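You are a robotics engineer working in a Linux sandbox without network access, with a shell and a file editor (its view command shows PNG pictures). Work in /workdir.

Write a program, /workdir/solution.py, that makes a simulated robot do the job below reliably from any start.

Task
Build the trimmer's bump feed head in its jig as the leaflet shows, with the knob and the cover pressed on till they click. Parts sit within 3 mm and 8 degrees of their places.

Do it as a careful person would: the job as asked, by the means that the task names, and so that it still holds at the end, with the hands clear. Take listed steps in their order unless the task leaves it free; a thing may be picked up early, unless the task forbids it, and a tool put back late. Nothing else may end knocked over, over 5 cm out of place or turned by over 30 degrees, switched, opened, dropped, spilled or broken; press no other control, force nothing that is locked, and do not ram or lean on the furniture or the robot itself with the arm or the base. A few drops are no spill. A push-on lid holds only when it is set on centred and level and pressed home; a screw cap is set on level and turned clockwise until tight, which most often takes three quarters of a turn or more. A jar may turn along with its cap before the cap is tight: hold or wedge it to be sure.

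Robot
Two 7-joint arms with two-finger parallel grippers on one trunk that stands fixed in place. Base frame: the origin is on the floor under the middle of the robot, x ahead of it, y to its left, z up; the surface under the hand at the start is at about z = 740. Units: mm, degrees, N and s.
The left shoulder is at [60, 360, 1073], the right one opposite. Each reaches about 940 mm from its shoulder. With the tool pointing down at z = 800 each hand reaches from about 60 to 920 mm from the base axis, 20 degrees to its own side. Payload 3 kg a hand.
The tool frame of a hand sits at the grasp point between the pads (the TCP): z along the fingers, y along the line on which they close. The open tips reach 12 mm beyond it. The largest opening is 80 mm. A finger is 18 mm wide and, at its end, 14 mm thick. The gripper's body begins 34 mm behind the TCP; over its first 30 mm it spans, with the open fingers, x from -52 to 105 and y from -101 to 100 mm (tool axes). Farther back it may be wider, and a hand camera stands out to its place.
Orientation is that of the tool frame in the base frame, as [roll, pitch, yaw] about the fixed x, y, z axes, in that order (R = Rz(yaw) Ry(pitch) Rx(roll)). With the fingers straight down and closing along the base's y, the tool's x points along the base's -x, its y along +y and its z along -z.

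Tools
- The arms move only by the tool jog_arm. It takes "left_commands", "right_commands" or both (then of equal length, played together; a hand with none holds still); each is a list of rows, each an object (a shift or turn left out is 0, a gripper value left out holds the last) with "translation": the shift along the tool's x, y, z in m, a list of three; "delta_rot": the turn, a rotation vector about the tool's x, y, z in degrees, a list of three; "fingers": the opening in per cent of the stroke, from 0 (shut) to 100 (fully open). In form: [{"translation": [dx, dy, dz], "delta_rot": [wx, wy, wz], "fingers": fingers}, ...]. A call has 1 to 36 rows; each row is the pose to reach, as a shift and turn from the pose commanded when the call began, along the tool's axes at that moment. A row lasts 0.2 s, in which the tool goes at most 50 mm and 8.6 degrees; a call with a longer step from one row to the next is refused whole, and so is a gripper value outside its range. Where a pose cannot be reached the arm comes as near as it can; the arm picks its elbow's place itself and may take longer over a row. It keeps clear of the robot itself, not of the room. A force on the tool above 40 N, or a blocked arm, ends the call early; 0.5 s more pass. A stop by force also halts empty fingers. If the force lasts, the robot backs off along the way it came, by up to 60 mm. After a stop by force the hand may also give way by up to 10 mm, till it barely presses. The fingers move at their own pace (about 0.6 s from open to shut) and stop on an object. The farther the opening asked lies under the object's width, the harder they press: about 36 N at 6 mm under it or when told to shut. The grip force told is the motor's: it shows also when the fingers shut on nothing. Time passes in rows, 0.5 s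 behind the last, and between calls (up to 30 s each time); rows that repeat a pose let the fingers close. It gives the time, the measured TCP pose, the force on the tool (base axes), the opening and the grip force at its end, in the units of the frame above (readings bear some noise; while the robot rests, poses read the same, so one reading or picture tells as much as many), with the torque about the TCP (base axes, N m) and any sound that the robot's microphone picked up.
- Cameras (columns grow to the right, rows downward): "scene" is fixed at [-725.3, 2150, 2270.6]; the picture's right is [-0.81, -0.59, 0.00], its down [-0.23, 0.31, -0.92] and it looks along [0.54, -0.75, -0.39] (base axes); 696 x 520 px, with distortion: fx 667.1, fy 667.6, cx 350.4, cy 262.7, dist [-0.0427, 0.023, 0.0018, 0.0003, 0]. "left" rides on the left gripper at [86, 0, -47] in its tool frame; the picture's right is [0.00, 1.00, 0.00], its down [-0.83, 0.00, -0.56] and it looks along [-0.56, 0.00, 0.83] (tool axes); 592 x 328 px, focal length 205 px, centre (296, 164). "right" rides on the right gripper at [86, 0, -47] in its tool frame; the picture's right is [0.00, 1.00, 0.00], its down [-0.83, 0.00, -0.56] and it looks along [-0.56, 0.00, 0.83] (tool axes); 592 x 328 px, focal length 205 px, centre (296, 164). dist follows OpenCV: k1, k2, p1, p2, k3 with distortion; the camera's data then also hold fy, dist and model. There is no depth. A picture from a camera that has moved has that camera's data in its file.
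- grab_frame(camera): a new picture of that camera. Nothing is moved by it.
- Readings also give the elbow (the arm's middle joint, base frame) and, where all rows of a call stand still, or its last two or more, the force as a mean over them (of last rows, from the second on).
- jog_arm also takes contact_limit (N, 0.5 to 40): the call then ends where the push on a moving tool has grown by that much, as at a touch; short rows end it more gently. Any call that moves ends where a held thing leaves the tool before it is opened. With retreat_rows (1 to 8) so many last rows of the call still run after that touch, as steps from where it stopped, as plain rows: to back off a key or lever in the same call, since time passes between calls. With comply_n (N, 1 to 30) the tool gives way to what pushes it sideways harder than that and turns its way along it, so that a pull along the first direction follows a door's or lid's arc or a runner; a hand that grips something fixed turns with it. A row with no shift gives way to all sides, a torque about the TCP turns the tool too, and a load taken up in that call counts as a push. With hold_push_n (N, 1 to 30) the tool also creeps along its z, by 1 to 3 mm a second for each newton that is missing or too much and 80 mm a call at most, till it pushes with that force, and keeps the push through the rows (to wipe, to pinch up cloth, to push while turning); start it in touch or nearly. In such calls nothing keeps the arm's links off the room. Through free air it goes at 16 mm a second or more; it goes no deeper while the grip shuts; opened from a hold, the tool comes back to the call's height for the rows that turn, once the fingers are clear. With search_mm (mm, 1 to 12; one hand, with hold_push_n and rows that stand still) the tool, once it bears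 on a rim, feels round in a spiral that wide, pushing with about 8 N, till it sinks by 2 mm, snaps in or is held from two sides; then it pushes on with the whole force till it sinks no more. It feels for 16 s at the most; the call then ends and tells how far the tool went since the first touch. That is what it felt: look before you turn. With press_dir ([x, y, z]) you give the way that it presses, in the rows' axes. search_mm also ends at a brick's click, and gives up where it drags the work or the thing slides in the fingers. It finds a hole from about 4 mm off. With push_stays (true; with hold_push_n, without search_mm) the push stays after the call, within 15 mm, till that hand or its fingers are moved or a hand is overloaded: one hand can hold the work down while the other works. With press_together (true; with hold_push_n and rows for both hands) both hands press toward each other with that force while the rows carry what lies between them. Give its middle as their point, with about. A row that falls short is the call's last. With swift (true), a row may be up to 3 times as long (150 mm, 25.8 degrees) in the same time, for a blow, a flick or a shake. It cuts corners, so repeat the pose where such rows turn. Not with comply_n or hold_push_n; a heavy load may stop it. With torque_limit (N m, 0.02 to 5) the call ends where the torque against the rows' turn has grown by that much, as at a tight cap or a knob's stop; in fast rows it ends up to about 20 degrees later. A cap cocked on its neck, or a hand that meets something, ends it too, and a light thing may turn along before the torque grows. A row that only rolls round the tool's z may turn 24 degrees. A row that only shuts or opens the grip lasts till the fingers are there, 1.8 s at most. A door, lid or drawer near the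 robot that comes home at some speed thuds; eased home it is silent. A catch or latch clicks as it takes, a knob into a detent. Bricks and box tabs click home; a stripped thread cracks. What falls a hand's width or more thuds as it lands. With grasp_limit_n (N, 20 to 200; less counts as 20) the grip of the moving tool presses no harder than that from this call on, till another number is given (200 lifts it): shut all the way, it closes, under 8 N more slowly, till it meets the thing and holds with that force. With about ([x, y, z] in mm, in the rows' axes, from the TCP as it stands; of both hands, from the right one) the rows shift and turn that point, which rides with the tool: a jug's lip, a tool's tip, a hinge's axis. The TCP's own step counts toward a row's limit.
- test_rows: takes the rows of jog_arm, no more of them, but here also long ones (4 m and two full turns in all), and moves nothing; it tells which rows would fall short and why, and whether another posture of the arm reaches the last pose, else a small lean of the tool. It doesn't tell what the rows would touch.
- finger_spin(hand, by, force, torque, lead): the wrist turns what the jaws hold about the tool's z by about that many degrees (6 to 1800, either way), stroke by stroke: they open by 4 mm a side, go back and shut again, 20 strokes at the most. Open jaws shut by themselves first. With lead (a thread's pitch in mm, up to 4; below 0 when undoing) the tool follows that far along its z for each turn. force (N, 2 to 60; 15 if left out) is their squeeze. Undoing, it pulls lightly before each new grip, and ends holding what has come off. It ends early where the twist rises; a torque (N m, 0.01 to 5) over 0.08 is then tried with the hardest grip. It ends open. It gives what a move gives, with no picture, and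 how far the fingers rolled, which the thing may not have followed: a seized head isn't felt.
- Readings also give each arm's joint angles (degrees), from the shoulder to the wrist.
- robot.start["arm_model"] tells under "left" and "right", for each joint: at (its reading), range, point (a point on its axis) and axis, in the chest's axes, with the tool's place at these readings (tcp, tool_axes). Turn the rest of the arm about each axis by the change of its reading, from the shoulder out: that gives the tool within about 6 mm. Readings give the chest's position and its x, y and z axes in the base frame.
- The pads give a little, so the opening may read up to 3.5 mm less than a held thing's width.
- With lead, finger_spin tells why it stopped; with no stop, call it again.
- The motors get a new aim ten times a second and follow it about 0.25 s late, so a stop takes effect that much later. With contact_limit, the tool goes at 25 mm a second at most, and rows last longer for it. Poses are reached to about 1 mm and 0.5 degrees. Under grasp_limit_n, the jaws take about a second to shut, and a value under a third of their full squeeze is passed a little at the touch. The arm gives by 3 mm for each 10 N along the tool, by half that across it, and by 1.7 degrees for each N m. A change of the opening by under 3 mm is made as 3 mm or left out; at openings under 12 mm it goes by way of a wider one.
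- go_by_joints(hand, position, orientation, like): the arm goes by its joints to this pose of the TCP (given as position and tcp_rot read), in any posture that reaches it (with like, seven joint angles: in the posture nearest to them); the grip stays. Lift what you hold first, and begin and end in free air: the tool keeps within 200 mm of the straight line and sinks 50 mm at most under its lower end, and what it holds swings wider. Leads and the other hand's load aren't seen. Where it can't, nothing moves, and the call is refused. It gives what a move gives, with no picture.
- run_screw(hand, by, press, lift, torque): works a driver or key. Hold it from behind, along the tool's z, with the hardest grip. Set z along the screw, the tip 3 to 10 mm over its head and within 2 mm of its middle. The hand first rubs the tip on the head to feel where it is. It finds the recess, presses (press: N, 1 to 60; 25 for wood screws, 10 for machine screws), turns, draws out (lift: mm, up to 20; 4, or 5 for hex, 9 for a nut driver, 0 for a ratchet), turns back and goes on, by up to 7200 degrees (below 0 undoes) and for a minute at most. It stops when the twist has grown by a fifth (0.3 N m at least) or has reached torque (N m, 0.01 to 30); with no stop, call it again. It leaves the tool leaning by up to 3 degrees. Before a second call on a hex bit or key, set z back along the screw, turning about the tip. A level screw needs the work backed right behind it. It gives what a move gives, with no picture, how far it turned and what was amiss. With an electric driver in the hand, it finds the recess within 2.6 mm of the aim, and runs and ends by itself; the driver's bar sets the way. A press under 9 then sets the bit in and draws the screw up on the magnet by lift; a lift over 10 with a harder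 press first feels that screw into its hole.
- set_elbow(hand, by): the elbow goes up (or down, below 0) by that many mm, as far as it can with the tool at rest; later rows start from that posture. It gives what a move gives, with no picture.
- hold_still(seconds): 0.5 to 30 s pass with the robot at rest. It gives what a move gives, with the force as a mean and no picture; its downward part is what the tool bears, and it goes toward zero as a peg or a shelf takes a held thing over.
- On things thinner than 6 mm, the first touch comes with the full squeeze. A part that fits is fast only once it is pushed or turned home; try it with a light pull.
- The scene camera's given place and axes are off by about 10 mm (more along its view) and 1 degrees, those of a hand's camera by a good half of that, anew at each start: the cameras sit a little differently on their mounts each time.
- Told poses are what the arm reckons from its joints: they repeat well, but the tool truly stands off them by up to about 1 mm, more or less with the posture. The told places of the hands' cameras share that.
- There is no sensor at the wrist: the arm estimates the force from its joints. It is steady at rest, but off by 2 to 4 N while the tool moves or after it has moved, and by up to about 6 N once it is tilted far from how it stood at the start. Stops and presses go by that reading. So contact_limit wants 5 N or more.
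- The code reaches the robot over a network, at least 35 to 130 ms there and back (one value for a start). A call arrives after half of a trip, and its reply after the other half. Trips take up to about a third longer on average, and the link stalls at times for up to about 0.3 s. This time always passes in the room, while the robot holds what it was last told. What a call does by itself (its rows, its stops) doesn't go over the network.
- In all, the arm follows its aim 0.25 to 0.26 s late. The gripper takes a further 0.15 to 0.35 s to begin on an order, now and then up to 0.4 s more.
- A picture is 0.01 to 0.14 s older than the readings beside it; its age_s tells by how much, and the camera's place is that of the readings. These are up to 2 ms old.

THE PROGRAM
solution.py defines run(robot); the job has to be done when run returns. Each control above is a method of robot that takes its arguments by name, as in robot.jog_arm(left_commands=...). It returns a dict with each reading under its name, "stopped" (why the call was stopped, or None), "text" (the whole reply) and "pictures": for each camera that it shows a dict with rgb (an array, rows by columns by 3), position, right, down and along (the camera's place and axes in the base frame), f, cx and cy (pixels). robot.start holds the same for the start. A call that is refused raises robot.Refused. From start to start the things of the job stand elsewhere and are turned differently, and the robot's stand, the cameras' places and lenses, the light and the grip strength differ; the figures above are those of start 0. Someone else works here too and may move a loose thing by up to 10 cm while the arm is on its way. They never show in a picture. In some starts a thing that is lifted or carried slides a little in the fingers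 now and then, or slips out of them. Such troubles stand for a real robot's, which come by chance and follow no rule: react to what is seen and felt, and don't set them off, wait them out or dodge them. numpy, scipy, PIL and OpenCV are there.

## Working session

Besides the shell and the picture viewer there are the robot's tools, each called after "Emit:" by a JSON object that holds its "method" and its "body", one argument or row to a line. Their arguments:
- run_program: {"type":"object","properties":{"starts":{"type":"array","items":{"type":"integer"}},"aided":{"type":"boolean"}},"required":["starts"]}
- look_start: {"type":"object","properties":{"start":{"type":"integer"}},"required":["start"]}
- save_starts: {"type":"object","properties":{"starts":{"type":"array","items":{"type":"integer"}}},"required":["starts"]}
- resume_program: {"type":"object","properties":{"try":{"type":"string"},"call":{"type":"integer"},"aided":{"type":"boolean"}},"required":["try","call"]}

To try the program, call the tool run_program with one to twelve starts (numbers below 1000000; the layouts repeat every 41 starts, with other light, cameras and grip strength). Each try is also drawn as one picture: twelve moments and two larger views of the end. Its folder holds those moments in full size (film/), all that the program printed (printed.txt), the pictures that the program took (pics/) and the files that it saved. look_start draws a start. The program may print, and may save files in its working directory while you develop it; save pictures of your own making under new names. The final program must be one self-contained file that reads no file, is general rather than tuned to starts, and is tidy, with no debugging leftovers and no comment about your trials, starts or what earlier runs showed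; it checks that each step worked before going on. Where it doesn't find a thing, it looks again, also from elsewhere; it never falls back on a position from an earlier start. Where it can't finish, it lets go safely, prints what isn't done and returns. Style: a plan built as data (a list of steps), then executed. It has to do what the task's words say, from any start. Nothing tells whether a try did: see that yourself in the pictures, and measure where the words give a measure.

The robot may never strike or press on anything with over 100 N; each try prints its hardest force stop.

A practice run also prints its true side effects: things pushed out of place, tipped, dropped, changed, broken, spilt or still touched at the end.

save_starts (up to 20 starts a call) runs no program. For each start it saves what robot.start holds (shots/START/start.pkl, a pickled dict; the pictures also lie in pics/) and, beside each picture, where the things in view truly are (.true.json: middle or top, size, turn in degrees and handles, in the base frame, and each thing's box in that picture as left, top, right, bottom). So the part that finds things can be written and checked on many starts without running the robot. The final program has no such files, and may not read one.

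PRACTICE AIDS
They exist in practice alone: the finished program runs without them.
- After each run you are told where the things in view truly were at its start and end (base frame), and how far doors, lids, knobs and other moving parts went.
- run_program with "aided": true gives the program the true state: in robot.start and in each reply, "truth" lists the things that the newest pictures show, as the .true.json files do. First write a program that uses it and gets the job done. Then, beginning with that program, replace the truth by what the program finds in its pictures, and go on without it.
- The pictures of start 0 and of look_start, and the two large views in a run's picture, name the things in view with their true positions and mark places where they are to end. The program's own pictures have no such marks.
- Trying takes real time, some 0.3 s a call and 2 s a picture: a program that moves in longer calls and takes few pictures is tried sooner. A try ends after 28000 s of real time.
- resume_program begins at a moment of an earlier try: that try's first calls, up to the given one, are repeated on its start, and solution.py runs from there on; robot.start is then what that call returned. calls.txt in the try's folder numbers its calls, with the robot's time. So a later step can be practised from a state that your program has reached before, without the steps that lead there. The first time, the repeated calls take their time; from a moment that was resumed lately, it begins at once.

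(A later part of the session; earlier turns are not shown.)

Emit:
{"method": "run_program", "body": {
  "starts": [24,25,27,28,29,30,31,32,33,34,35,36],
  "aided": true
}}

```text
start 24: the program ran to its end; ended at 521 s after 314 calls; force stops 1, the hardest at 49 N; side effects: none; picture: runs/025_start24/film.png
truly, at the start (base frame, mm): arbor bolt middle [563.0, -197.0, 756.0], turned 151.0 degrees; line eyelet middle [783.0, 100.0, 763.0], turned 33.0 degrees; line eyelet middle [663.0, 1.0, 763.0], turned -173.0 degrees; bump spring middle [800.0, -225.0, 767.0], turned 99.0 degrees; wound line spool middle [584.0, 50.0, 766.0], turned -29.0 degrees; bump knob middle [595.0, -68.0, 761.0], turned 38.0 degrees; trimmer head cover middle [655.0, -290.0, 767.0], turned -14.0 degrees; orange t-shirt middle [684.0, -522.0, 777.0], its own corners (two of the hem, then the upper outer ends) [[612.0, -521.0, 741.0], [683.0, -508.0, 742.0], [736.0, -611.0, 741.0], [635.0, -448.0, 742.0]], the middle of its top edge [773.0, -533.0, 745.0], 18% lying open; trimmer head housing middle [695.0, -120.0, 776.0], turned -90.0 degrees; trimmer head kit board middle [715.0, -120.0, 758.0], turned -90.0 degrees
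truly, at the end (base frame, mm): line eyelet middle [694.0, -77.0, 789.0], turned 90.0 degrees; line eyelet middle [694.0, -164.0, 789.0], turned -90.0 degrees; wound line spool middle [694.0, -120.0, 792.0], turned 33.0 degrees; bump knob middle [694.0, -120.0, 809.0], turned -24.0 degrees; trimmer head cover middle [694.0, -121.0, 799.0], turned -90.0 degrees; orange t-shirt middle [684.0, -522.0, 777.0], its own corners (two of the hem, then the upper outer ends) [[612.0, -521.0, 741.0], [683.0, -508.0, 742.0], [736.0, -611.0, 741.0], [635.0, -448.0, 742.0]], the middle of its top edge [773.0, -533.0, 745.0], 18% lying open; trimmer head housing middle [694.0, -121.0, 776.0], turned -90.0 degrees; trimmer head kit board middle [714.0, -120.0, 758.0], turned -90.0 degrees

start 25: the program ran to its end; ended at 529 s after 304 calls; force stops 0; side effects: none; picture: runs/025_start25/film.png
truly, at the start (base frame, mm): arbor bolt middle [834.0, -66.0, 746.0], turned -94.0 degrees; line eyelet middle [774.0, 203.0, 763.0], turned 127.0 degrees; line eyelet middle [756.0, 157.0, 763.0], turned -40.0 degrees; bump spring middle [599.0, 170.0, 753.0], turned -106.0 degrees; wound line spool middle [771.0, 285.0, 769.0], turned -133.0 degrees; bump knob middle [597.0, -69.0, 762.0], turned -25.0 degrees; trimmer head cover middle [745.0, -150.0, 769.0], turned -90.0 degrees; orange t-shirt middle [684.0, -372.0, 777.0], its own corners (two of the hem, then the upper outer ends) [[613.0, -371.0, 741.0], [683.0, -358.0, 742.0], [736.0, -461.0, 741.0], [635.0, -298.0, 742.0]], the middle of its top edge [773.0, -383.0, 745.0], 18% lying open; trimmer head housing middle [695.0, 30.0, 776.0], turned -90.0 degrees; trimmer head kit board middle [715.0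, 30.0, 758.0], turned -90.0 degrees
truly, at the end (base frame, mm): line eyelet middle [696.0, -14.0, 789.0], turned 91.0 degrees; wound line spool middle [696.0, 31.0, 792.0], turned -171.0 degrees; bump knob middle [696.0, 31.0, 809.0], turned -162.0 degrees; trimmer head cover middle [695.0, 30.0, 799.0], turned -89.0 degrees; orange t-shirt middle [684.0, -372.0, 777.0], its own corners (two of the hem, then the upper outer ends) [[613.0, -371.0, 741.0], [683.0, -358.0, 742.0], [736.0, -461.0, 741.0], [635.0, -298.0, 742.0]], the middle of its top edge [773.0, -383.0, 745.0], 18% lying open

start 27: the program ran to its end; ended at 549 s after 326 calls; force stops 0; side effects: none; picture: runs/025_start27/film.png
truly, at the start (base frame, mm): arbor bolt middle [707.0, -51.0, 770.0], turned 110.0 degrees; line eyelet middle [798.0, 296.0, 744.0], turned 88.0 degrees; line eyelet middle [749.0, -67.0, 763.0], turned 105.0 degrees; bump spring middle [587.0, 149.0, 753.0], turned 45.0 degrees; wound line spool middle [750.0, 210.0, 772.0], turned -90.0 degrees; bump knob middle [596.0, 37.0, 761.0], turned 0.0 degrees; trimmer head cover middle [645.0, -181.0, 761.0], turned 131.0 degrees; trimmer head housing middle [695.0, 30.0, 776.0], turned -90.0 degrees; orange t-shirt middle [684.0, -372.0, 777.0], its own corners (two of the hem, then the upper outer ends) [[613.0, -371.0, 741.0], [683.0, -358.0, 742.0], [736.0, -461.0, 741.0], [635.0, -297.0, 742.0]], the middle of its top edge [773.0, -383.0, 745.0], 18% lying open; trimmer head kit board middle [715.0, 30.0, 758.0], turned -90.0 degrees; bump feed head leaflet middle [939.0, 53.0, 873.0], turned -91.0 degrees
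truly, at the end (base frame, mm): line eyelet middle [695.0, 74.0, 789.0], turned 90.0 degrees; line eyelet middle [695.0, -14.0, 789.0], turned -91.0 degrees; wound line spool middle [695.0, 29.0, 792.0], turned -50.0 degrees; bump knob middle [695.0, 29.0, 809.0], turned -180.0 degrees; trimmer head cover middle [695.0, 30.0, 799.0], turned -91.0 degrees; orange t-shirt middle [684.0, -372.0, 777.0], its own corners (two of the hem, then the upper outer ends) [[613.0, -371.0, 741.0], [683.0, -358.0, 742.0], [736.0, -461.0, 741.0], [635.0, -297.0, 742.0]], the middle of its top edge [773.0, -383.0, 745.0], 18% lying open
To put an eyelet into the left slot, it tries again: the left arm does not reach.
To put an eyelet into the left slot, it tries again: the left arm does not reach.

start 28: the program ran to its end; ended at 483 s after 274 calls; force stops 0; side effects: none; picture: runs/025_start28/film.png
truly, at the start (base frame, mm): arbor bolt middle [531.0, 48.0, 756.0], turned -49.0 degrees; line eyelet middle [635.0, 180.0, 749.0], turned -116.0 degrees; line eyelet middle [519.0, 172.0, 749.0], turned -58.0 degrees; bump spring middle [652.0, 18.0, 767.0], turned -30.0 degrees; wound line spool middle [700.0, 110.0, 772.0], turned -90.0 degrees; bump knob middle [736.0, -325.0, 762.0], turned 28.0 degrees; trimmer head cover middle [601.0, -275.0, 760.0], turned -167.0 degrees; trimmer head housing middle [645.0, -70.0, 776.0], turned -90.0 degrees; trimmer head kit board middle [665.0, -70.0, 758.0], turned -90.0 degrees; orange t-shirt middle [634.0, -472.0, 777.0], its own corners (two of the hem, then the upper outer ends) [[562.0, -471.0, 741.0], [633.0, -458.0, 742.0], [686.0, -561.0, 741.0], [585.0, -398.0, 742.0]], the middle of its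 top edge [723.0, -483.0, 745.0], 18% lying open; bump feed head leaflet middle [899.0, -61.0, 873.0], turned -88.0 degrees
truly, at the end (base frame, mm): line eyelet middle [645.0, -114.0, 789.0], turned -90.0 degrees; line eyelet middle [645.0, -26.0, 789.0], turned -89.0 degrees; bump spring middle [644.0, -70.0, 783.0], turned -92.0 degrees; wound line spool middle [645.0, -70.0, 792.0], turned 90.0 degrees; bump knob middle [645.0, -70.0, 809.0], turned 128.0 degrees; trimmer head cover middle [645.0, -70.0, 799.0], turned -89.0 degrees; orange t-shirt middle [634.0, -472.0, 777.0], its own corners (two of the hem, then the upper outer ends) [[562.0, -471.0, 741.0], [633.0, -458.0, 742.0], [686.0, -561.0, 741.0], [585.0, -398.0, 742.0]], the middle of its top edge [723.0, -483.0, 745.0], 18% lying open; trimmer head housing middle [645.0, -70.0, 776.0], turned -90.0 degrees; trimmer head kit board middle [665.0, -70.0, 758.0], turned -90.0 degrees

start 29: the program ran to its end; ended at 475 s after 274 calls; force stops 0; side effects: none; picture: runs/025_start29/film.png
truly, at the start (base frame, mm): arbor bolt middle [676.0, 159.0, 770.0], turned 137.0 degrees; line eyelet middle [675.0, 242.0, 763.0], turned 12.0 degrees; line eyelet middle [642.0, 263.0, 749.0], turned 17.0 degrees; bump spring middle [738.0, 139.0, 767.0], turned -123.0 degrees; wound line spool middle [800.0, 210.0, 772.0], turned -90.0 degrees; bump knob middle [668.0, -75.0, 767.0], turned 38.0 degrees; trimmer head cover middle [708.0, -200.0, 760.0], turned 179.0 degrees; trimmer head housing middle [745.0, 30.0, 776.0], turned -90.0 degrees; orange t-shirt middle [734.0, -372.0, 777.0], its own corners (two of the hem, then the upper outer ends) [[663.0, -371.0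, 741.0], [733.0, -358.0, 742.0], [786.0, -461.0, 741.0], [685.0, -298.0, 742.0]], the middle of its top edge [823.0, -383.0, 745.0], 18% lying open
truly, at the end (base frame, mm): line eyelet middle [746.0, -13.0, 789.0], turned 90.0 degrees; bump spring middle [746.0, 31.0, 783.0], turned -147.0 degrees; wound line spool middle [746.0, 31.0, 792.0], turned 70.0 degrees; bump knob middle [746.0, 31.0, 809.0], turned 118.0 degrees; trimmer head cover middle [745.0, 31.0, 799.0], turned 90.0 degrees; orange t-shirt middle [734.0, -372.0, 777.0], its own corners (two of the hem, then the upper outer ends) [[663.0, -371.0, 741.0], [733.0, -358.0, 742.0], [786.0, -461.0, 741.0], [685.0, -298.0, 742.0]], the middle of its top edge [823.0, -383.0, 745.0], 18% lying open

start 30: the program ran to its end; ended at 780 s after 439 calls; force stops 0; side effects: none; picture: runs/025_start30/film.png
truly, at the start (base frame, mm): arbor bolt middle [589.0, -42.0, 756.0], turned -35.0 degrees; line eyelet middle [822.0, 135.0, 749.0], turned 143.0 degrees; line eyelet middle [716.0, -19.0, 763.0], turned -149.0 degrees; bump spring middle [776.0, 154.0, 752.0], turned -178.0 degrees; wound line spool middle [565.0, 92.0, 758.0], turned 142.0 degrees; bump knob middle [617.0, -219.0, 767.0], turned 120.0 degrees; trimmer head cover middle [672.0, -336.0, 767.0], turned -105.0 degrees; trimmer head housing middle [695.0, -120.0, 776.0], turned -90.0 degrees; trimmer head kit board middle [715.0, -120.0, 758.0], turned -90.0 degrees
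truly, at the end (base frame, mm): line eyelet middle [694.0, -164.0, 789.0], turned 90.0 degrees; line eyelet middle [694.0, -76.0, 789.0], turned -90.0 degrees; wound line spool middle [694.0, -120.0, 792.0], turned -159.0 degrees; bump knob middle [694.0, -120.0, 809.0], turned 58.0 degrees; trimmer head cover middle [694.0, -120.0, 799.0], turned -90.0 degrees; orange t-shirt middle [684.0, -522.0, 777.0], its own corners (two of the hem, then the upper outer ends) [[612.0, -521.0, 741.0], [683.0, -508.0, 742.0], [736.0, -611.0, 741.0], [635.0, -448.0, 742.0]], the middle of its top edge [773.0, -533.0, 745.0], 18% lying open; trimmer head housing middle [694.0, -120.0, 776.0], turned -90.0 degrees; trimmer head kit board middle [714.0, -120.0, 758.0], turned -90.0 degrees
To put an eyelet into the left slot, it tries again: stopped in row 4 (left hand): the held thing left the tool; the commanded pose is now the measured one.
To put an eyelet into the left slot, it tries again: the left arm did not get where it was sent: stopped (left hand): the held thing left the tool; the commanded pose is now the measured one.

start 31: the program ran to its end; ended at 553 s after 326 calls; force stops 0; side effects: none; picture: runs/025_start31/film.png
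truly, at the start (base frame, mm): arbor bolt middle [592.0, -188.0, 770.0], turned -98.0 degrees; line eyelet middle [663.0, 27.0, 763.0], turned -95.0 degrees; line eyelet middle [628.0, 196.0, 744.0], turned -177.0 degrees; bump spring middle [623.0, -142.0, 767.0], turned -10.0 degrees; wound line spool middle [700.0, 110.0, 772.0], turned -90.0 degrees; bump knob middle [539.0, -147.0, 753.0], turned 178.0 degrees; trimmer head cover middle [695.0, -250.0, 769.0], turned -90.0 degrees; orange t-shirt middle [634.0, -472.0, 777.0], its own corners (two of the hem, then the upper outer ends) [[563.0, -471.0, 741.0], [633.0, -458.0, 742.0], [686.0, -561.0, 741.0], [585.0, -397.0, 742.0]], the middle of its top edge [723.0, -483.0, 745.0], 18% lying open; trimmer head housing middle [645.0, -70.0, 776.0], turned -90.0 degrees; trimmer head kit board middle [665.0, -70.0, 758.0], turned -90.0 degrees; bump feed head leaflet middle [916.0, -57.0, 873.0], turned -86.0 degrees
truly, at the end (base frame, mm): line eyelet middle [645.0, -114.0, 789.0], turned -90.0 degrees; wound line spool middle [646.0, -69.0, 792.0], turned 69.0 degrees; bump knob middle [646.0, -69.0, 809.0], turned 158.0 degrees; trimmer head cover middle [645.0, -70.0, 799.0], turned -91.0 degrees; orange t-shirt middle [634.0, -472.0, 777.0], its own corners (two of the hem, then the upper outer ends) [[563.0, -471.0, 741.0], [633.0, -458.0, 742.0], [686.0, -561.0, 741.0], [585.0, -397.0, 742.0]], the middle of its top edge [723.0, -483.0, 745.0], 18% lying open; trimmer head housing middle [645.0, -70.0, 776.0], turned -90.0 degrees; trimmer head kit board middle [665.0, -70.0, 758.0], turned -90.0 degrees
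To put an eyelet into the left slot, it tries again: the eyelet is no longer where it was.

start 32: the program ran to its end; ended at 629 s after 355 calls; force stops 0; side effects: none; picture: runs/025_start32/film.png
truly, at the start (base frame, mm): arbor bolt middle [616.0, 201.0, 770.0], turned -170.0 degrees; line eyelet middle [599.0, 98.0, 749.0], turned -133.0 degrees; line eyelet middle [599.0, -71.0, 744.0], turned 44.0 degrees; bump spring middle [602.0, -19.0, 753.0], turned 25.0 degrees; wound line spool middle [750.0, 160.0, 772.0], turned -90.0 degrees; bump knob middle [583.0, -128.0, 753.0], turned 22.0 degrees; trimmer head cover middle [745.0, -200.0, 769.0], turned -90.0 degrees; trimmer head housing middle [695.0, -20.0, 776.0], turned -90.0 degrees; orange t-shirt middle [684.0, -422.0, 777.0], its own corners (two of the hem, then the upper outer ends) [[612.0, -421.0, 741.0], [683.0, -408.0, 742.0], [736.0, -511.0, 741.0], [635.0, -348.0, 742.0]], the middle of its top edge [773.0, -433.0, 745.0], 18% lying open
truly, at the end (base frame, mm): line eyelet middle [696.0, -64.0, 789.0], turned 91.0 degrees; wound line spool middle [696.0, -20.0, 792.0], turned 58.0 degrees; bump knob middle [696.0, -20.0, 809.0], turned 41.0 degrees; trimmer head cover middle [695.0, -20.0, 799.0], turned 91.0 degrees; orange t-shirt middle [684.0, -422.0, 777.0], its own corners (two of the hem, then the upper outer ends) [[612.0, -421.0, 741.0], [683.0, -408.0, 742.0], [736.0, -511.0, 741.0], [635.0, -348.0, 742.0]], the middle of its top edge [773.0, -433.0, 745.0], 18% lying open
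To put an eyelet into the left slot, it tries again: the right arm does not reach.

start 33: the program ran to its end; ended at 582 s after 344 calls; force stops 0; side effects: none; picture: runs/025_start33/film.png
truly, at the start (base frame, mm): arbor bolt middle [878.0, -172.0, 756.0], turned -45.0 degrees; line eyelet middle [611.0, 139.0, 749.0], turned 12.0 degrees; line eyelet middle [729.0, 188.0, 744.0], turned -16.0 degrees; bump spring middle [696.0, -210.0, 767.0], turned 151.0 degrees; wound line spool middle [800.0, 110.0, 772.0], turned -90.0 degrees; bump knob middle [616.0, -99.0, 753.0], turned -84.0 degrees; trimmer head cover middle [795.0, -250.0, 769.0], turned -90.0 degrees; orange t-shirt middle [734.0, -472.0, 777.0], its own corners (two of the hem, then the upper outer ends) [[663.0, -471.0, 741.0], [733.0, -458.0, 742.0], [786.0, -561.0, 741.0], [685.0, -397.0, 742.0]], the middle of its top edge [823.0, -483.0, 745.0], 18% lying open; trimmer head housing middle [745.0, -70.0, 776.0], turned -90.0 degrees; trimmer head kit board middle [765.0, -70.0, 758.0], turned -90.0 degrees
truly, at the end (base frame, mm): line eyelet middle [745.0, -114.0, 789.0], turned -91.0 degrees; line eyelet middle [746.0, -26.0, 789.0], turned -91.0 degrees; wound line spool middle [745.0, -71.0, 792.0], turned -151.0 degrees; bump knob middle [745.0, -71.0, 809.0], turned 16.0 degrees; trimmer head cover middle [745.0, -70.0, 799.0], turned -91.0 degrees; orange t-shirt middle [734.0, -472.0, 777.0], its own corners (two of the hem, then the upper outer ends) [[663.0, -471.0, 741.0], [733.0, -458.0, 742.0], [786.0, -561.0, 741.0], [685.0, -397.0, 742.0]], the middle of its top edge [823.0, -483.0, 745.0], 18% lying open; trimmer head housing middle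 [745.0, -70.0, 776.0], turned -91.0 degrees
To put an eyelet into the left slot, it tries again: the eyelet is no longer where it was.

start 34: the program ran to its end; ended at 405 s after 220 calls; force stops 0; side effects: none; picture: runs/025_start34/film.png
truly, at the start (base frame, mm): arbor bolt middle [605.0, 73.0, 770.0], turned -34.0 degrees; line eyelet middle [509.0, -259.0, 744.0], turned -92.0 degrees; line eyelet middle [511.0, -231.0, 744.0], turned -171.0 degrees; bump spring middle [653.0, 104.0, 767.0], turned 54.0 degrees; wound line spool middle [600.0, -210.0, 772.0], turned 90.0 degrees; bump knob middle [545.0, 45.0, 767.0], turned -33.0 degrees; trimmer head cover middle [679.0, 195.0, 760.0], turned -159.0 degrees; trimmer head housing middle [655.0, -30.0, 776.0], turned 90.0 degrees; orange t-shirt middle [665.0, 372.0, 777.0], its own corners (two of the hem, then the upper outer ends) [[737.0, 371.0, 741.0], [667.0, 358.0, 742.0], [614.0, 461.0, 741.0], [715.0, 298.0, 742.0]], the middle of its top edge [577.0, 383.0, 745.0], 18% lying open; trimmer head kit board middle [635.0, -30.0, 758.0], turned 90.0 degrees; bump feed head leaflet middle [400.0, -45.0, 873.0], turned 90.0 degrees
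truly, at the end (base frame, mm): arbor bolt middle [655.0, -30.0, 771.0], turned 30.0 degrees; line eyelet middle [509.0, -259.0, 744.0], turned -92.0 degrees; line eyelet middle [511.0, -231.0, 744.0], turned -171.0 degrees; bump spring middle [653.0, 104.0, 767.0], turned 54.0 degrees; wound line spool middle [600.0, -210.0, 772.0], turned 90.0 degrees; bump knob middle [545.0, 45.0, 767.0], turned -33.0 degrees; trimmer head cover middle [679.0, 195.0, 760.0], turned -159.0 degrees; orange t-shirt middle [665.0, 372.0, 777.0], its own corners (two of the hem, then the upper outer ends) [[737.0, 371.0, 741.0], [667.0, 358.0, 742.0], [614.0, 461.0, 741.0], [715.0, 298.0, 742.0]], the middle of its top edge [577.0, 383.0, 745.0], 18% lying open
To put an eyelet into the left slot, it tries again: no grip is found for the eyelet.
To put an eyelet into the left slot, it tries again: no grip is found for the eyelet.
To put an eyelet into the left slot, it tries again: no grip is found for the eyelet.
To put an eyelet into the left slot, it tries again: no grip is found for the eyelet.
To put an eyelet into the left slot, it tries again: no grip is found for the eyelet.
To put an eyelet into the left slot, it tries again: no grip is found for the eyelet.
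To put an eyelet into the left slot, it tries again: no grip is found for the eyelet.
To put an eyelet into the left slot, it tries again: no grip is found for the eyelet.
To put an eyelet into the left slot, it tries again: no grip is found for the eyelet.
To put an eyelet into the left slot, it tries again: no grip is found for the eyelet.
To put an eyelet into the left slot, it tries again: no grip is found for the eyelet.
To put an eyelet into the left slot, it tries again: no grip is found for the eyelet.
To put an eyelet into the left slot, it tries again: no grip is found for the eyelet.
To put an eyelet into the left slot, it tries again: no grip is found for the eyelet.
Stopped: it did not work in any attempt. Not done: put an eyelet into the left slot; put an eyelet into the right slot; put the spring over the boss; put the spool in; press the knob on; press the cover on.

start 35: the program ran to its end; ended at 734 s after 442 calls; force stops 1, the hardest at 40 N; side effects: none; picture: runs/025_start35/film.png
truly, at the start (base frame, mm): arbor bolt middle [605.0, 147.0, 756.0], turned -178.0 degrees; line eyelet middle [692.0, 244.0, 744.0], turned 91.0 degrees; line eyelet middle [571.0, 141.0, 749.0], turned -180.0 degrees; bump spring middle [791.0, -93.0, 767.0], turned 169.0 degrees; wound line spool middle [782.0, 118.0, 772.0], turned 60.0 degrees; bump knob middle [621.0, -115.0, 767.0], turned 37.0 degrees; trimmer head cover middle [745.0, -200.0, 769.0], turned -90.0 degrees; orange t-shirt middle [684.0, -422.0, 777.0], its own corners (two of the hem, then the upper outer ends) [[612.0, -421.0, 741.0], [683.0, -408.0, 742.0], [736.0, -511.0, 741.0], [635.0, -348.0, 742.0]], the middle of its top edge [773.0, -433.0, 745.0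], 18% lying open; trimmer head housing middle [695.0, -20.0, 776.0], turned -90.0 degrees; trimmer head kit board middle [715.0, -20.0, 758.0], turned -90.0 degrees
truly, at the end (base frame, mm): line eyelet middle [696.0, 23.0, 789.0], turned 89.0 degrees; line eyelet middle [694.0, -64.0, 789.0], turned 89.0 degrees; wound line spool middle [696.0, -19.0, 792.0], turned -86.0 degrees; bump knob middle [696.0, -19.0, 809.0], turned -44.0 degrees; trimmer head cover middle [695.0, -20.0, 799.0], turned -91.0 degrees; orange t-shirt middle [684.0, -422.0, 777.0], its own corners (two of the hem, then the upper outer ends) [[612.0, -421.0, 741.0], [683.0, -408.0, 742.0], [736.0, -511.0, 741.0], [635.0, -348.0, 742.0]], the middle of its top edge [773.0, -433.0, 745.0], 18% lying open
To put the spring over the boss, it tries again: the right arm did not get where it was sent: stopped (right hand): the held thing left the tool; the commanded pose is now the measured one.
To press the knob on, it tries again: the knob does not sit right in the fingers.

start 36: the program ran to its end; ended at 516 s after 298 calls; force stops 0; side effects: none; picture: runs/025_start36/film.png
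truly, at the start (base frame, mm): arbor bolt middle [601.0, 222.0, 756.0], turned -149.0 degrees; line eyelet middle [693.0, 99.0, 763.0], turned -172.0 degrees; line eyelet middle [608.0, 127.0, 749.0], turned -165.0 degrees; bump spring middle [585.0, -111.0, 752.0], turned 88.0 degrees; wound line spool middle [732.0, 206.0, 772.0], turned -79.0 degrees; bump knob middle [796.0, -96.0, 767.0], turned -156.0 degrees; trimmer head cover middle [652.0, -207.0, 761.0], turned 108.0 degrees; trimmer head housing middle [695.0, -20.0, 776.0], turned -90.0 degrees; trimmer head kit board middle [715.0, -20.0, 758.0], turned -90.0 degrees; orange t-shirt middle [684.0, -422.0, 777.0], its own corners (two of the hem, then the upper outer ends) [[612.0, -421.0, 741.0], [683.0, -408.0, 742.0], [736.0, -511.0, 741.0], [635.0, -348.0, 742.0]], the middle of its top edge [773.0, -433.0, 745.0], 18% lying open
truly, at the end (base frame, mm): line eyelet middle [695.0, 23.0, 789.0], turned -90.0 degrees; line eyelet middle [695.0, -65.0, 789.0], turned 90.0 degrees; bump spring middle [695.0, -21.0, 783.0], turned 145.0 degrees; wound line spool middle [695.0, -21.0, 792.0], turned -96.0 degrees; bump knob middle [695.0, -21.0, 809.0], turned -174.0 degrees; trimmer head cover middle [695.0, -21.0, 799.0], turned -90.0 degrees; orange t-shirt middle [684.0, -422.0, 777.0], its own corners (two of the hem, then the upper outer ends) [[612.0, -421.0, 741.0], [683.0, -408.0, 742.0], [736.0, -511.0, 741.0], [635.0, -348.0, 742.0]], the middle of its top edge [773.0, -433.0, 745.0], 18% lying open
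```

```bash
cd /workdir && ls && wc -l src/* && python3 dev/rep.py 025 | head -120
```

```text
dev
pics
runs
shots
solution.py
src
start0
tab.py
  174 src/a_geometry.py
  254 src/b_motion.py
  191 src/c_vision.py
   37 src/d_models.py
   92 src/e_metal.py
  121 src/f_finding.py
  197 src/g_parts.py
  297 src/h_bench.py
  176 src/i_grips.py
  338 src/j_job.py
 1877 total
24 (24) | bol:r . | eye:l . | eye:l 2 P-1.6 | SURVEYF spr:r 9 F -2 | spo:l . | kno:r . c | cov:r 3 STOP:the force on the tool passed c [314 t520] end
25 (25) | bol:rS(15.9) bol:rS(8.5) bol:r . | eye:l 18 . | eye:l 2 | spr:l . | spo:l . | kno:r . NOCLICK-1.4 | cov:r 2 c [304 t529] end
27 (27) | bol:r . | eye:lS(14.1) eye:lS(11.5) <the left arm does not reach.> eye:lS(11.5) <the left arm does not reach.> eye:lS(11.5) eye:l . | eye:r . | spr:l . | spo:l . | kno:l . c | cov:r 2 c [326 t549] end
28 (28) | bol:l . | eye:l . | eye:lS(14.9) eye:l . | spr:l . | spo:l . | kno:r . c | cov:r 2 c [274 t483] end
29 (29) | bol:l . | eye:l . | eye:l(9.1) . | spr:l . | spo:l . | kno:r . NOCLICK-0.4 AGAIN . c | cov:r 9 F . c [274 t475] end
30 (30) | bol:l 22 22 6 F . | eye:l STOP:the held thing left the tool <stopped in row 4 (left hand): the held thing left the tool; the comman> eye:lS(15.7) eye:lS(9.0) eye:l STOP:the held thing left the tool <the left arm did not get where it was sent: stopped (left hand): the h> eye:l . | eye:r . | spr:lS(8.6) spr:l . | spo:l . | kno:r . c | cov:r 3 c [439 t780] end
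31 (31) | bol:r . | eye:lS(14.0) <the eyelet is no longer where it was.> eye:lS(11.7) eye:l . | eye:l . | spr:r . | spo:l . | kno:r . c | cov:r 2 c [326 t553] end
32 (32) | bol:l . | eye:rS(16.0) eye:rS(11.7) <the right arm does not reach.> eye:rS(12.3) eye:rS(9.4) eye:r . | eye:lS(15.2) eye:l -2 | spr:r . | spo:l -2 | kno:r . c | cov:r . c [355 t628] end
33 (33) | bol:r . | eye:lS(12.1) <the eyelet is no longer where it was.> eye:lS(12.1) eye:l 17 17 16 17 . | eye:l . P-1.8 | spr:r . | spo:l . | kno:r . c | cov:r 2 c [344 t582] end
34 (34) | bol:l 2 | <no grip is found for the eyelet.> <no grip is found for the eyelet.> <no grip is found for the eyelet.> <no grip is found for the eyelet.> <no grip is found for the eyelet.> <no grip is found for the eyelet.> <no grip is found for the eyelet.> <no grip is found for the eyelet.> <no grip is found for the eyelet.> <no grip is found for the eyelet.> <no grip is found for the eyelet.> <no grip is found for the eyelet.> <no grip is found for the eyelet.> <no grip is found for the eyelet.> <it did not work in any attempt. Not done: put an eyelet into the left > [220 t405] end
35 (35) | bol:l . | eye:lS(14.0) eye:lS(11.4) eye:lS(10.1) eye:l . | eye:l . | spr:r STOP:the held thing left the tool <the right arm did not get where it was sent: stopped (right hand): the> spr:r . | spo:l . | kno:r STOP:the force on the tool passed <the knob does not sit right in the fingers.> SURVEYF kno:r . c | cov:r 3 c [442 t734] end
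36 (36) | bol:l 3 F . | eye:l . | eye:lS(14.9) eye:l . | spr:rS(10.1) spr:r . | spo:l . | kno:r . c | cov:r 2 c [298 t516] end
```

```bash
cd /workdir && cat src/j_job.py
```

```text
from i_grips import *  # DEV


# ---------------------------------------------------------------- the job

FEEL = "feel round for the way in"
ALONG_PADS = tuple(shift(x) for x in (1.3, -1.3, 2.6, -2.6, 3.9, -3.9))
ROUND_RIM = tuple(turn("z", yaw) for yaw in (1.3, -1.3, 2.6, -2.6))


@dataclass
class Step:
    """Fitting one part."""

    words: str
    kind: Kind
    seat: np.ndarray  # the part's place in the housing's frame
    entry: float  # how far over its seat it may first meet something,
    inside: float  # and how far over it it is surely on its way home
    aids: tuple = (FEEL,)  # what is tried in turn while it does not go in: feeling round, or a shift or turn
    click: bool = False
    onto_last: bool = False  # whether it is centred on the part before it
    spread: float = 0  # the fingers' opening as they press on it,
    ledge: float = 0  # and how far under its top they do so


PLAN = [
    Step("put the bolt into its socket", KINDS["bolt"], shift(z=31), 26, 8, (*ALONG_PADS, FEEL)),
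    Step("put an eyelet into the left slot", KINDS["eyelet"], shift(0, 44.2, 49), 19, 12, ALONG_PADS),
    Step("put an eyelet into the right slot", KINDS["eyelet"], shift(0, -44.2, 49), 19, 12, ALONG_PADS),
    Step("put the spring over the boss", KINDS["spring"], shift(z=43), 17, 6),
    Step("put the spool in", KINDS["spool"], shift(z=51.5), 26, 6),
    Step("press the knob on", KINDS["knob"], shift(z=68.7), 16, 5, click=True, onto_last=True),
    Step("press the cover on", KINDS["cover"], shift(z=57.6), 24, 8, (FEEL, *ROUND_RIM), click=True,
         spread=64, ledge=10.9),
]
ATTEMPTS = 14
TOUCH, PRESS = 8, 32  # N
GIVE = 0.35  # how far the arm gives for each N
HOME = 2.2  # how far off its height a part counts as seated


class Lost(Exception):
    """The job can't go on."""


class Builder:
    """Works through the steps with one part in one hand at a time."""

    def __init__(self, robot):
        self.rig = Rig(robot)
        self.bench = Bench(self.rig)
        self.side = self.item = self.move = self.hold = None  # the hand at work, and what it holds and how

    def log(self, *words):  # DEV
        print(f"[{getattr(self.rig, 'count', 0)} t{self.rig.state['t']:.0f}]", *words)  # DEV

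    def true(self, kind, pose):  # DEV
        c = [t for t in self.rig.state.get('truth') or [] if kind in t['name']]  # DEV
        t = min(c, key=lambda t: np.linalg.norm(t['centre'] - pose[:3, 3])) if c else None  # DEV
        return t and f"TRUE-est {(t['centre'] - pose[:3, 3]).round(1)} yaw {t['yaw']} tilt {t['tilt']} (est yaw {heading(pose):.1f} tilt {tilt(pose):.1f})"  # DEV

    def tool(self):
        return self.rig.tool(self.side)

    def go(self, tool, like, load=()):
        """Takes the hand to a pose near that of a known posture."""
        joints = self.rig.arms[self.side].like(like, tool)
        if joints is None:
            raise NoWay(f"the {self.side} arm does not reach")
        self.rig.travel(self.side, joints, self.bench.things(), load)

    def slide(self, target, step=25.0):
        if not self.rig.jog(self.side, target, step):
            raise Trouble(self.rig.state["stopped"])

    def rise(self, by):
        self.slide(shift(z=by) @ self.tool(), 12)

    def bear_down(self, target, force=TOUCH):
        """Goes gently down till it bears on something, a little past the target at most; tells how far over it."""
        self.rig.jog(self.side, shift(z=-3 - GIVE * force) @ target, 2.5, contact_limit=force)
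        return self.tool()[2, 3] - target[2, 3]

    def holding(self):
        least, most = self.move.grip.widths
        return 0.75 * least - 1 < self.rig.gap(self.side) < most + 2

    def check_hold(self):
        if not self.holding():
            self.log('gap', self.rig.gap(self.side))  # DEV
            raise Moved(f"the {self.item.kind.name} is not in the fingers")

    def find(self, kind):
        """A part of this kind, seen from close by. Where none is, the table is looked over again, ever more widely."""
        bench = self.bench
        for wide in (False, True, True, None):
            tried = []
            while items := [item for item in bench.items if item not in tried and (
                    item.kind is kind or kind.skin and item.kind.skin and not (item.side and item.sure()))]:
                item = max(items, key=lambda item: (item.kind is kind, item.stood, item.quality))
                found = self.inspect(item, item.side or SIDES[int(item.pose[1, 3] < bench.kit[1, 3] / 2)])
                if found and found.kind is kind:
                    return found
                if item.sure() and not found:
                    break
                tried.append(found)
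            if wide is not None:
                self.log('survey', wide)  # DEV
                bench.survey(wide)
        raise Lost(f"no {kind.name} is to be found")

    def inspect(self, item, side):
        try:
            return self.bench.inspect(item, side)
        except NoWay:
            return self.bench.inspect(item, SIDES[side == "left"])

    def prepare(self, step):
        """Finds the part for the step and chooses how to take it, with the arm whose camera has seen it."""
        item = self.find(step.kind)
        move = choose_move(self.bench, item, step.seat, sorted(SIDES, key=lambda side: side != item.side))
        if move.side and move.side != item.side:
            item = self.bench.inspect(item, move.side)
            if not item or item.kind is not step.kind:
                raise Moved(f"the {step.kind.name} is no longer where it was")
            move = choose_move(self.bench, item, step.seat, [move.side])
        if not move.side:
            raise Trouble(f"no grip is found for the {step.kind.name}")
        self.side, self.item, self.move = move.side, item, move
        self.log('prepared', item.kind.name, move.side, 'fit' if move.fitting else 'stage', round(move.cost, 1), 'tool', Rotation.from_matrix(move.grip.tool[:3, :3]).as_euler('xyz', degrees=True).round(), self.true(item.kind.name, item.pose))  # DEV

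    def grasp(self, tool):
        """Goes in gently along the fingers to the tool pose, and shuts them on the part."""
        for force in (TOUCH, TOUCH + 2):
            self.rig.jog(self.side, tool, 2.5, contact_limit=force)
            if (inv(tool) @ self.tool())[2, 3] > -2:
                break
        else:
            raise Trouble(f"the fingers met something on their way to the {self.item.kind.name}")
        self.rig.fingers(self.side, 0, grasp_limit_n=self.item.kind.squeeze)
        self.log('gripped', self.rig.gap(self.side), 'off', (inv(tool) @ self.tool())[:3, 3].round(1), self.true(self.item.kind.name, tool @ self.move.grip.hold))  # DEV
        self.check_hold()
        self.hold = shift(*(inv(self.tool()) @ tool)[:3, 3] * [1, 0, 1]) @ self.move.grip.hold

    def take(self):
        item, grip = self.item, self.move.grip
        self.bench.make_room(self.side)
        self.rig.fingers(self.side, grip.opening)
        self.go(grip.tool @ shift(z=-HOVER), self.move.joints[0])
        self.bench.tag = 'confirm ' + item.kind.name  # DEV
        tool = shift(*self.bench.confirm(item, self.bench.snap(self.side))) @ grip.tool
        self.slide(tool @ shift(z=-28))
        self.grasp(tool)
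        self.bench.items.remove(item)
        self.rise(42)
        self.check_hold()

    def carry(self, goal, like, height):
        """Brings the part over its goal, with its foot at this height."""
        above = shift(z=height - lowest(self.item.kind, goal)) @ goal @ inv(self.hold)
        self.go(above, like, placed(self.item.kind.model, self.hold))
        self.check_hold()

    def let_go(self):
        self.rig.fingers(self.side, self.move.grip.opening)
        self.hold = None
        self.slide(self.tool() @ shift(z=-HOVER), 10)

    def put_down(self, goal, like):
        """Sets the part down at a free place."""
        grip, kind = self.move.grip, self.item.kind
        self.carry(goal, like, lowest(kind, goal) + 40)
        tool = goal @ inv(self.hold)
        self.slide(shift(z=14) @ tool)
        if self.bear_down(tool, 6) > 2.5:
            self.bear_down(tool)
        self.log('put down', round((self.tool() - tool)[2, 3], 1), self.true(kind.name, goal))  # DEV
        self.item = Item(kind, goal @ inv(grip.slant) @ grip.rest, 1, self.side, stood=True)
        self.bench.items.append(self.item)
        self.let_go()
        self.log('let go', self.true(kind.name, self.item.pose))  # DEV

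    def aim(self, step):
        """Measures the housing, and a large part in the fingers, afresh; gives the part's goal."""
        bench, kind, housing = self.bench, step.kind, self.bench.housing[self.side]
        bench.tag = 'aim ' + kind.name  # DEV
        view, seat = bench.snap(self.side), inv(housing) @ self.move.goal
        LOG[-1].update(hold=self.hold, housing=housing, goal=seat)  # DEV
        self.check_hold()
        if kind.paint:
            quality, hold = measure_held(view, kind, self.hold, self.rig.gap(self.side))
            self.log('in hand', (hold - self.hold)[:3, 3].round(1), Rotation.from_matrix((hold @ inv(self.hold))[:3, :3]).as_rotvec(degrees=True).round(1), round(quality, 2), self.true(kind.name, self.tool() @ hold))  # DEV
            if quality < 0.2:
                raise Trouble(f"the {kind.name} does not sit right in the fingers")
            self.hold = hold
        else:
            self.hold = shift(y=middle_of_fingers(view, self.rig.gap(self.side)) - self.hold[1, 3]) @ self.hold
            self.log('in hand', self.hold[1, 3].round(1), self.true(kind.name, self.tool() @ self.hold))  # DEV
        view = view.past(placed(kind.model, view.tool @ self.hold))
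        housing = bench.measure_housing(self.side, view)
        self.log('   ', self.true('housing', housing @ shift(z=35.9)))  # DEV
        self.move.goal = housing @ seat
        if not step.onto_last:
            return housing @ seat
        (last, place), others = bench.fitted[-1], placed(HOUSING, housing)
        _, found = scan([view], last.model, [housing @ place], grid(span(4, 1), span(4, 1), [0]), others, 1.0)[0]
        found = fit([view], last.model, found, (0, 1), (2, 1.5), others)
        return shift(*(found - housing @ place)[:2, 3]) @ housing @ seat

    def guide_in(self, step, goal):
        """Lowers the part towards its seat, with the step's aids where it sticks; tells how far over it it ends."""
        def sink(pose):
            over = self.bear_down(pose @ inv(self.hold))
            self.log('   sunk', round(over, 1), 'off', (inv(pose) @ self.tool() @ self.hold)[:2, 3].round(1), self.true(step.kind.name, self.tool() @ self.hold))  # DEV
            self.check_hold()
            return over

        self.slide(shift(z=step.entry + 9) @ goal @ inv(self.hold), 12)
        over, facing = sink(goal), turn("z", heading(inv(self.hold)))
        for aid in step.aids:
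            if aid is FEEL and over > (step.inside if step.click else HOME):
                self.rig.call("jog_arm", **{self.side + "_commands": [{}] * 3}, hold_push_n=10, search_mm=4,
                              press_dir=(-self.tool()[2, :3]).tolist())
                self.log('   felt', str(self.rig.state['stopped'])[:100])  # DEV
                over = sink(shift(*(self.tool() @ self.hold - goal)[:2, 3]) @ goal)
            elif aid is not FEEL and over > step.inside:
                pose = goal @ facing @ aid @ inv(facing)
                self.rise(4)
                self.slide(shift(z=over + 3) @ pose @ inv(self.hold))
                over = sink(pose)
        return over

    def press(self, step, goal, force):
        """Presses on the part with the fingertips, and tells how far over its seat it then is."""
        tool = goal @ inv(self.move.grip.hold)
        edge = tool[:3, :3] @ [9 * np.clip(-12 * tool[2, 0], -1, 1), 0, 12]
        tool[:3, 3] = [*goal[:2, 3], highest(step.kind, goal) - step.ledge] - edge
        self.rig.fingers(self.side, step.spread)
        self.slide(shift(z=16) @ tool)
        over = self.bear_down(tool, force)
        if over > HOME:
            over = self.bear_down(tool, max(force, 2 * TOUCH))
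        self.log('pressed', round(over, 1), self.true(step.kind.name, goal))  # DEV
        self.rise(HOVER)
        return over

    def fit_in(self, step):
        """Brings the part into its seat, lets go and feels that it is home; takes it again where it is not."""
        for _ in range(3):
            self.carry(self.move.goal, self.move.joints[1], TABLE + self.bench.top() + 20)
            goal, clicks = self.aim(step), self.rig.clicks
            over = self.guide_in(step, goal)
            if step.click and over < step.inside and self.rig.clicks == clicks:
                over = self.bear_down(shift(z=-over) @ self.tool(), PRESS)
                self.log('pushed', round(over, 1), self.rig.clicks - clicks, self.true(step.kind.name, goal))  # DEV
            if self.rig.clicks > clicks or over < (HOME if step.click else step.inside):
                self.let_go()
                over = self.press(step, goal, PRESS if step.click and self.rig.clicks == clicks else TOUCH)
                if step.click and self.rig.clicks > clicks or abs(over) < HOME and not step.click:
                    self.bench.fitted.append((step.kind, inv(self.bench.housing[self.side]) @ goal))
                    return
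                if over < -2 * HOME:
                    raise Moved(f"the {step.kind.name} is not in its seat")
                tool = shift(z=over) @ goal @ inv(self.move.grip.hold)
                self.rig.fingers(self.side, self.move.grip.opening)
                self.slide(tool @ shift(z=-28))
                self.grasp(tool)
            self.log('again', round(over, 1))  # DEV
            self.rise(step.entry + 12 - over)
        raise Trouble(f"the {step.kind.name} does not go in")

    def recover(self):
        """Gets the hand out into free air, and a part that it holds down on a free place; tells if one got lost."""
        lost = self.hold is not None and not self.holding()
        if lost:
            self.hold = None
        if self.hold is not None:
            self.rig.jog(self.side, shift(z=max(TABLE + 130 - self.tool()[2, 3], 0)) @ self.tool(), 10)
            grip = replace(self.move.grip, tool=self.tool(), hold=self.hold)
            move = best_move(self.bench, self.side, self.item, [grip], None)
            if not move.side:
                raise Trouble(f"there is no place to put the {self.item.kind.name} down")
            self.put_down(move.goal, move.joints[1])
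        elif self.side:
            self.rig.fingers(self.side, max(self.move.grip.opening, self.rig.gap(self.side)))
            if self.tool()[2, 3] < TABLE + 60 + self.bench.top():
                self.rig.jog(self.side, self.tool() @ shift(z=-HOVER), 10)
        return lost

    def do(self, step):
        failed = None
        for _ in range(ATTEMPTS):
            try:
                lost = failed and self.recover()
                if isinstance(failed, Displaced) or not self.bench.housing:
                    self.bench.explore(wide=bool(failed))
                elif lost or isinstance(failed, Moved):
                    self.bench.survey()
                failed = None
                self.prepare(step)
                self.take()
                if self.move.fitting:
                    return self.fit_in(step)
                self.put_down(self.move.goal, self.move.joints[1])
            except Trouble as trouble:
                print(f"To {step.words}, it tries again: {trouble}.")
                failed = trouble
        raise Lost("it did not work in any attempt")

    def give_up(self):
        """Lets go of what the hand still holds: at a free place or, failing that, on what is under it."""
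        for _ in range(3):
            with contextlib.suppress(Trouble):
                return self.recover()
        if self.hold is not None:
            self.bear_down(shift(z=TABLE - self.tool()[2, 3]) @ self.tool())
            self.let_go()


def run(robot):
    builder, steps = Builder(robot), list(PLAN)
    try:
        while steps:
            builder.log('=====', steps[0].words)  # DEV
            builder.do(steps[0])
            steps.pop(0)
    except Lost as trouble:
        print(f"Stopped: {trouble}. Not done: {'; '.join(step.words for step in steps)}.")
    except Exception: import traceback, sys; print(traceback.format_exc()); sys.stdout.write(traceback.format_exc()[-600:])  # DEV
    import pickle; pickle.dump(LOG, open('data.pkl', 'wb'))  # DEV
    with contextlib.suppress(Trouble):
        if steps:
            builder.give_up()
    for side in SIDES:
        with contextlib.suppress(Trouble):
            builder.bench.park(side)
    builder.log('end')  # DEV
```

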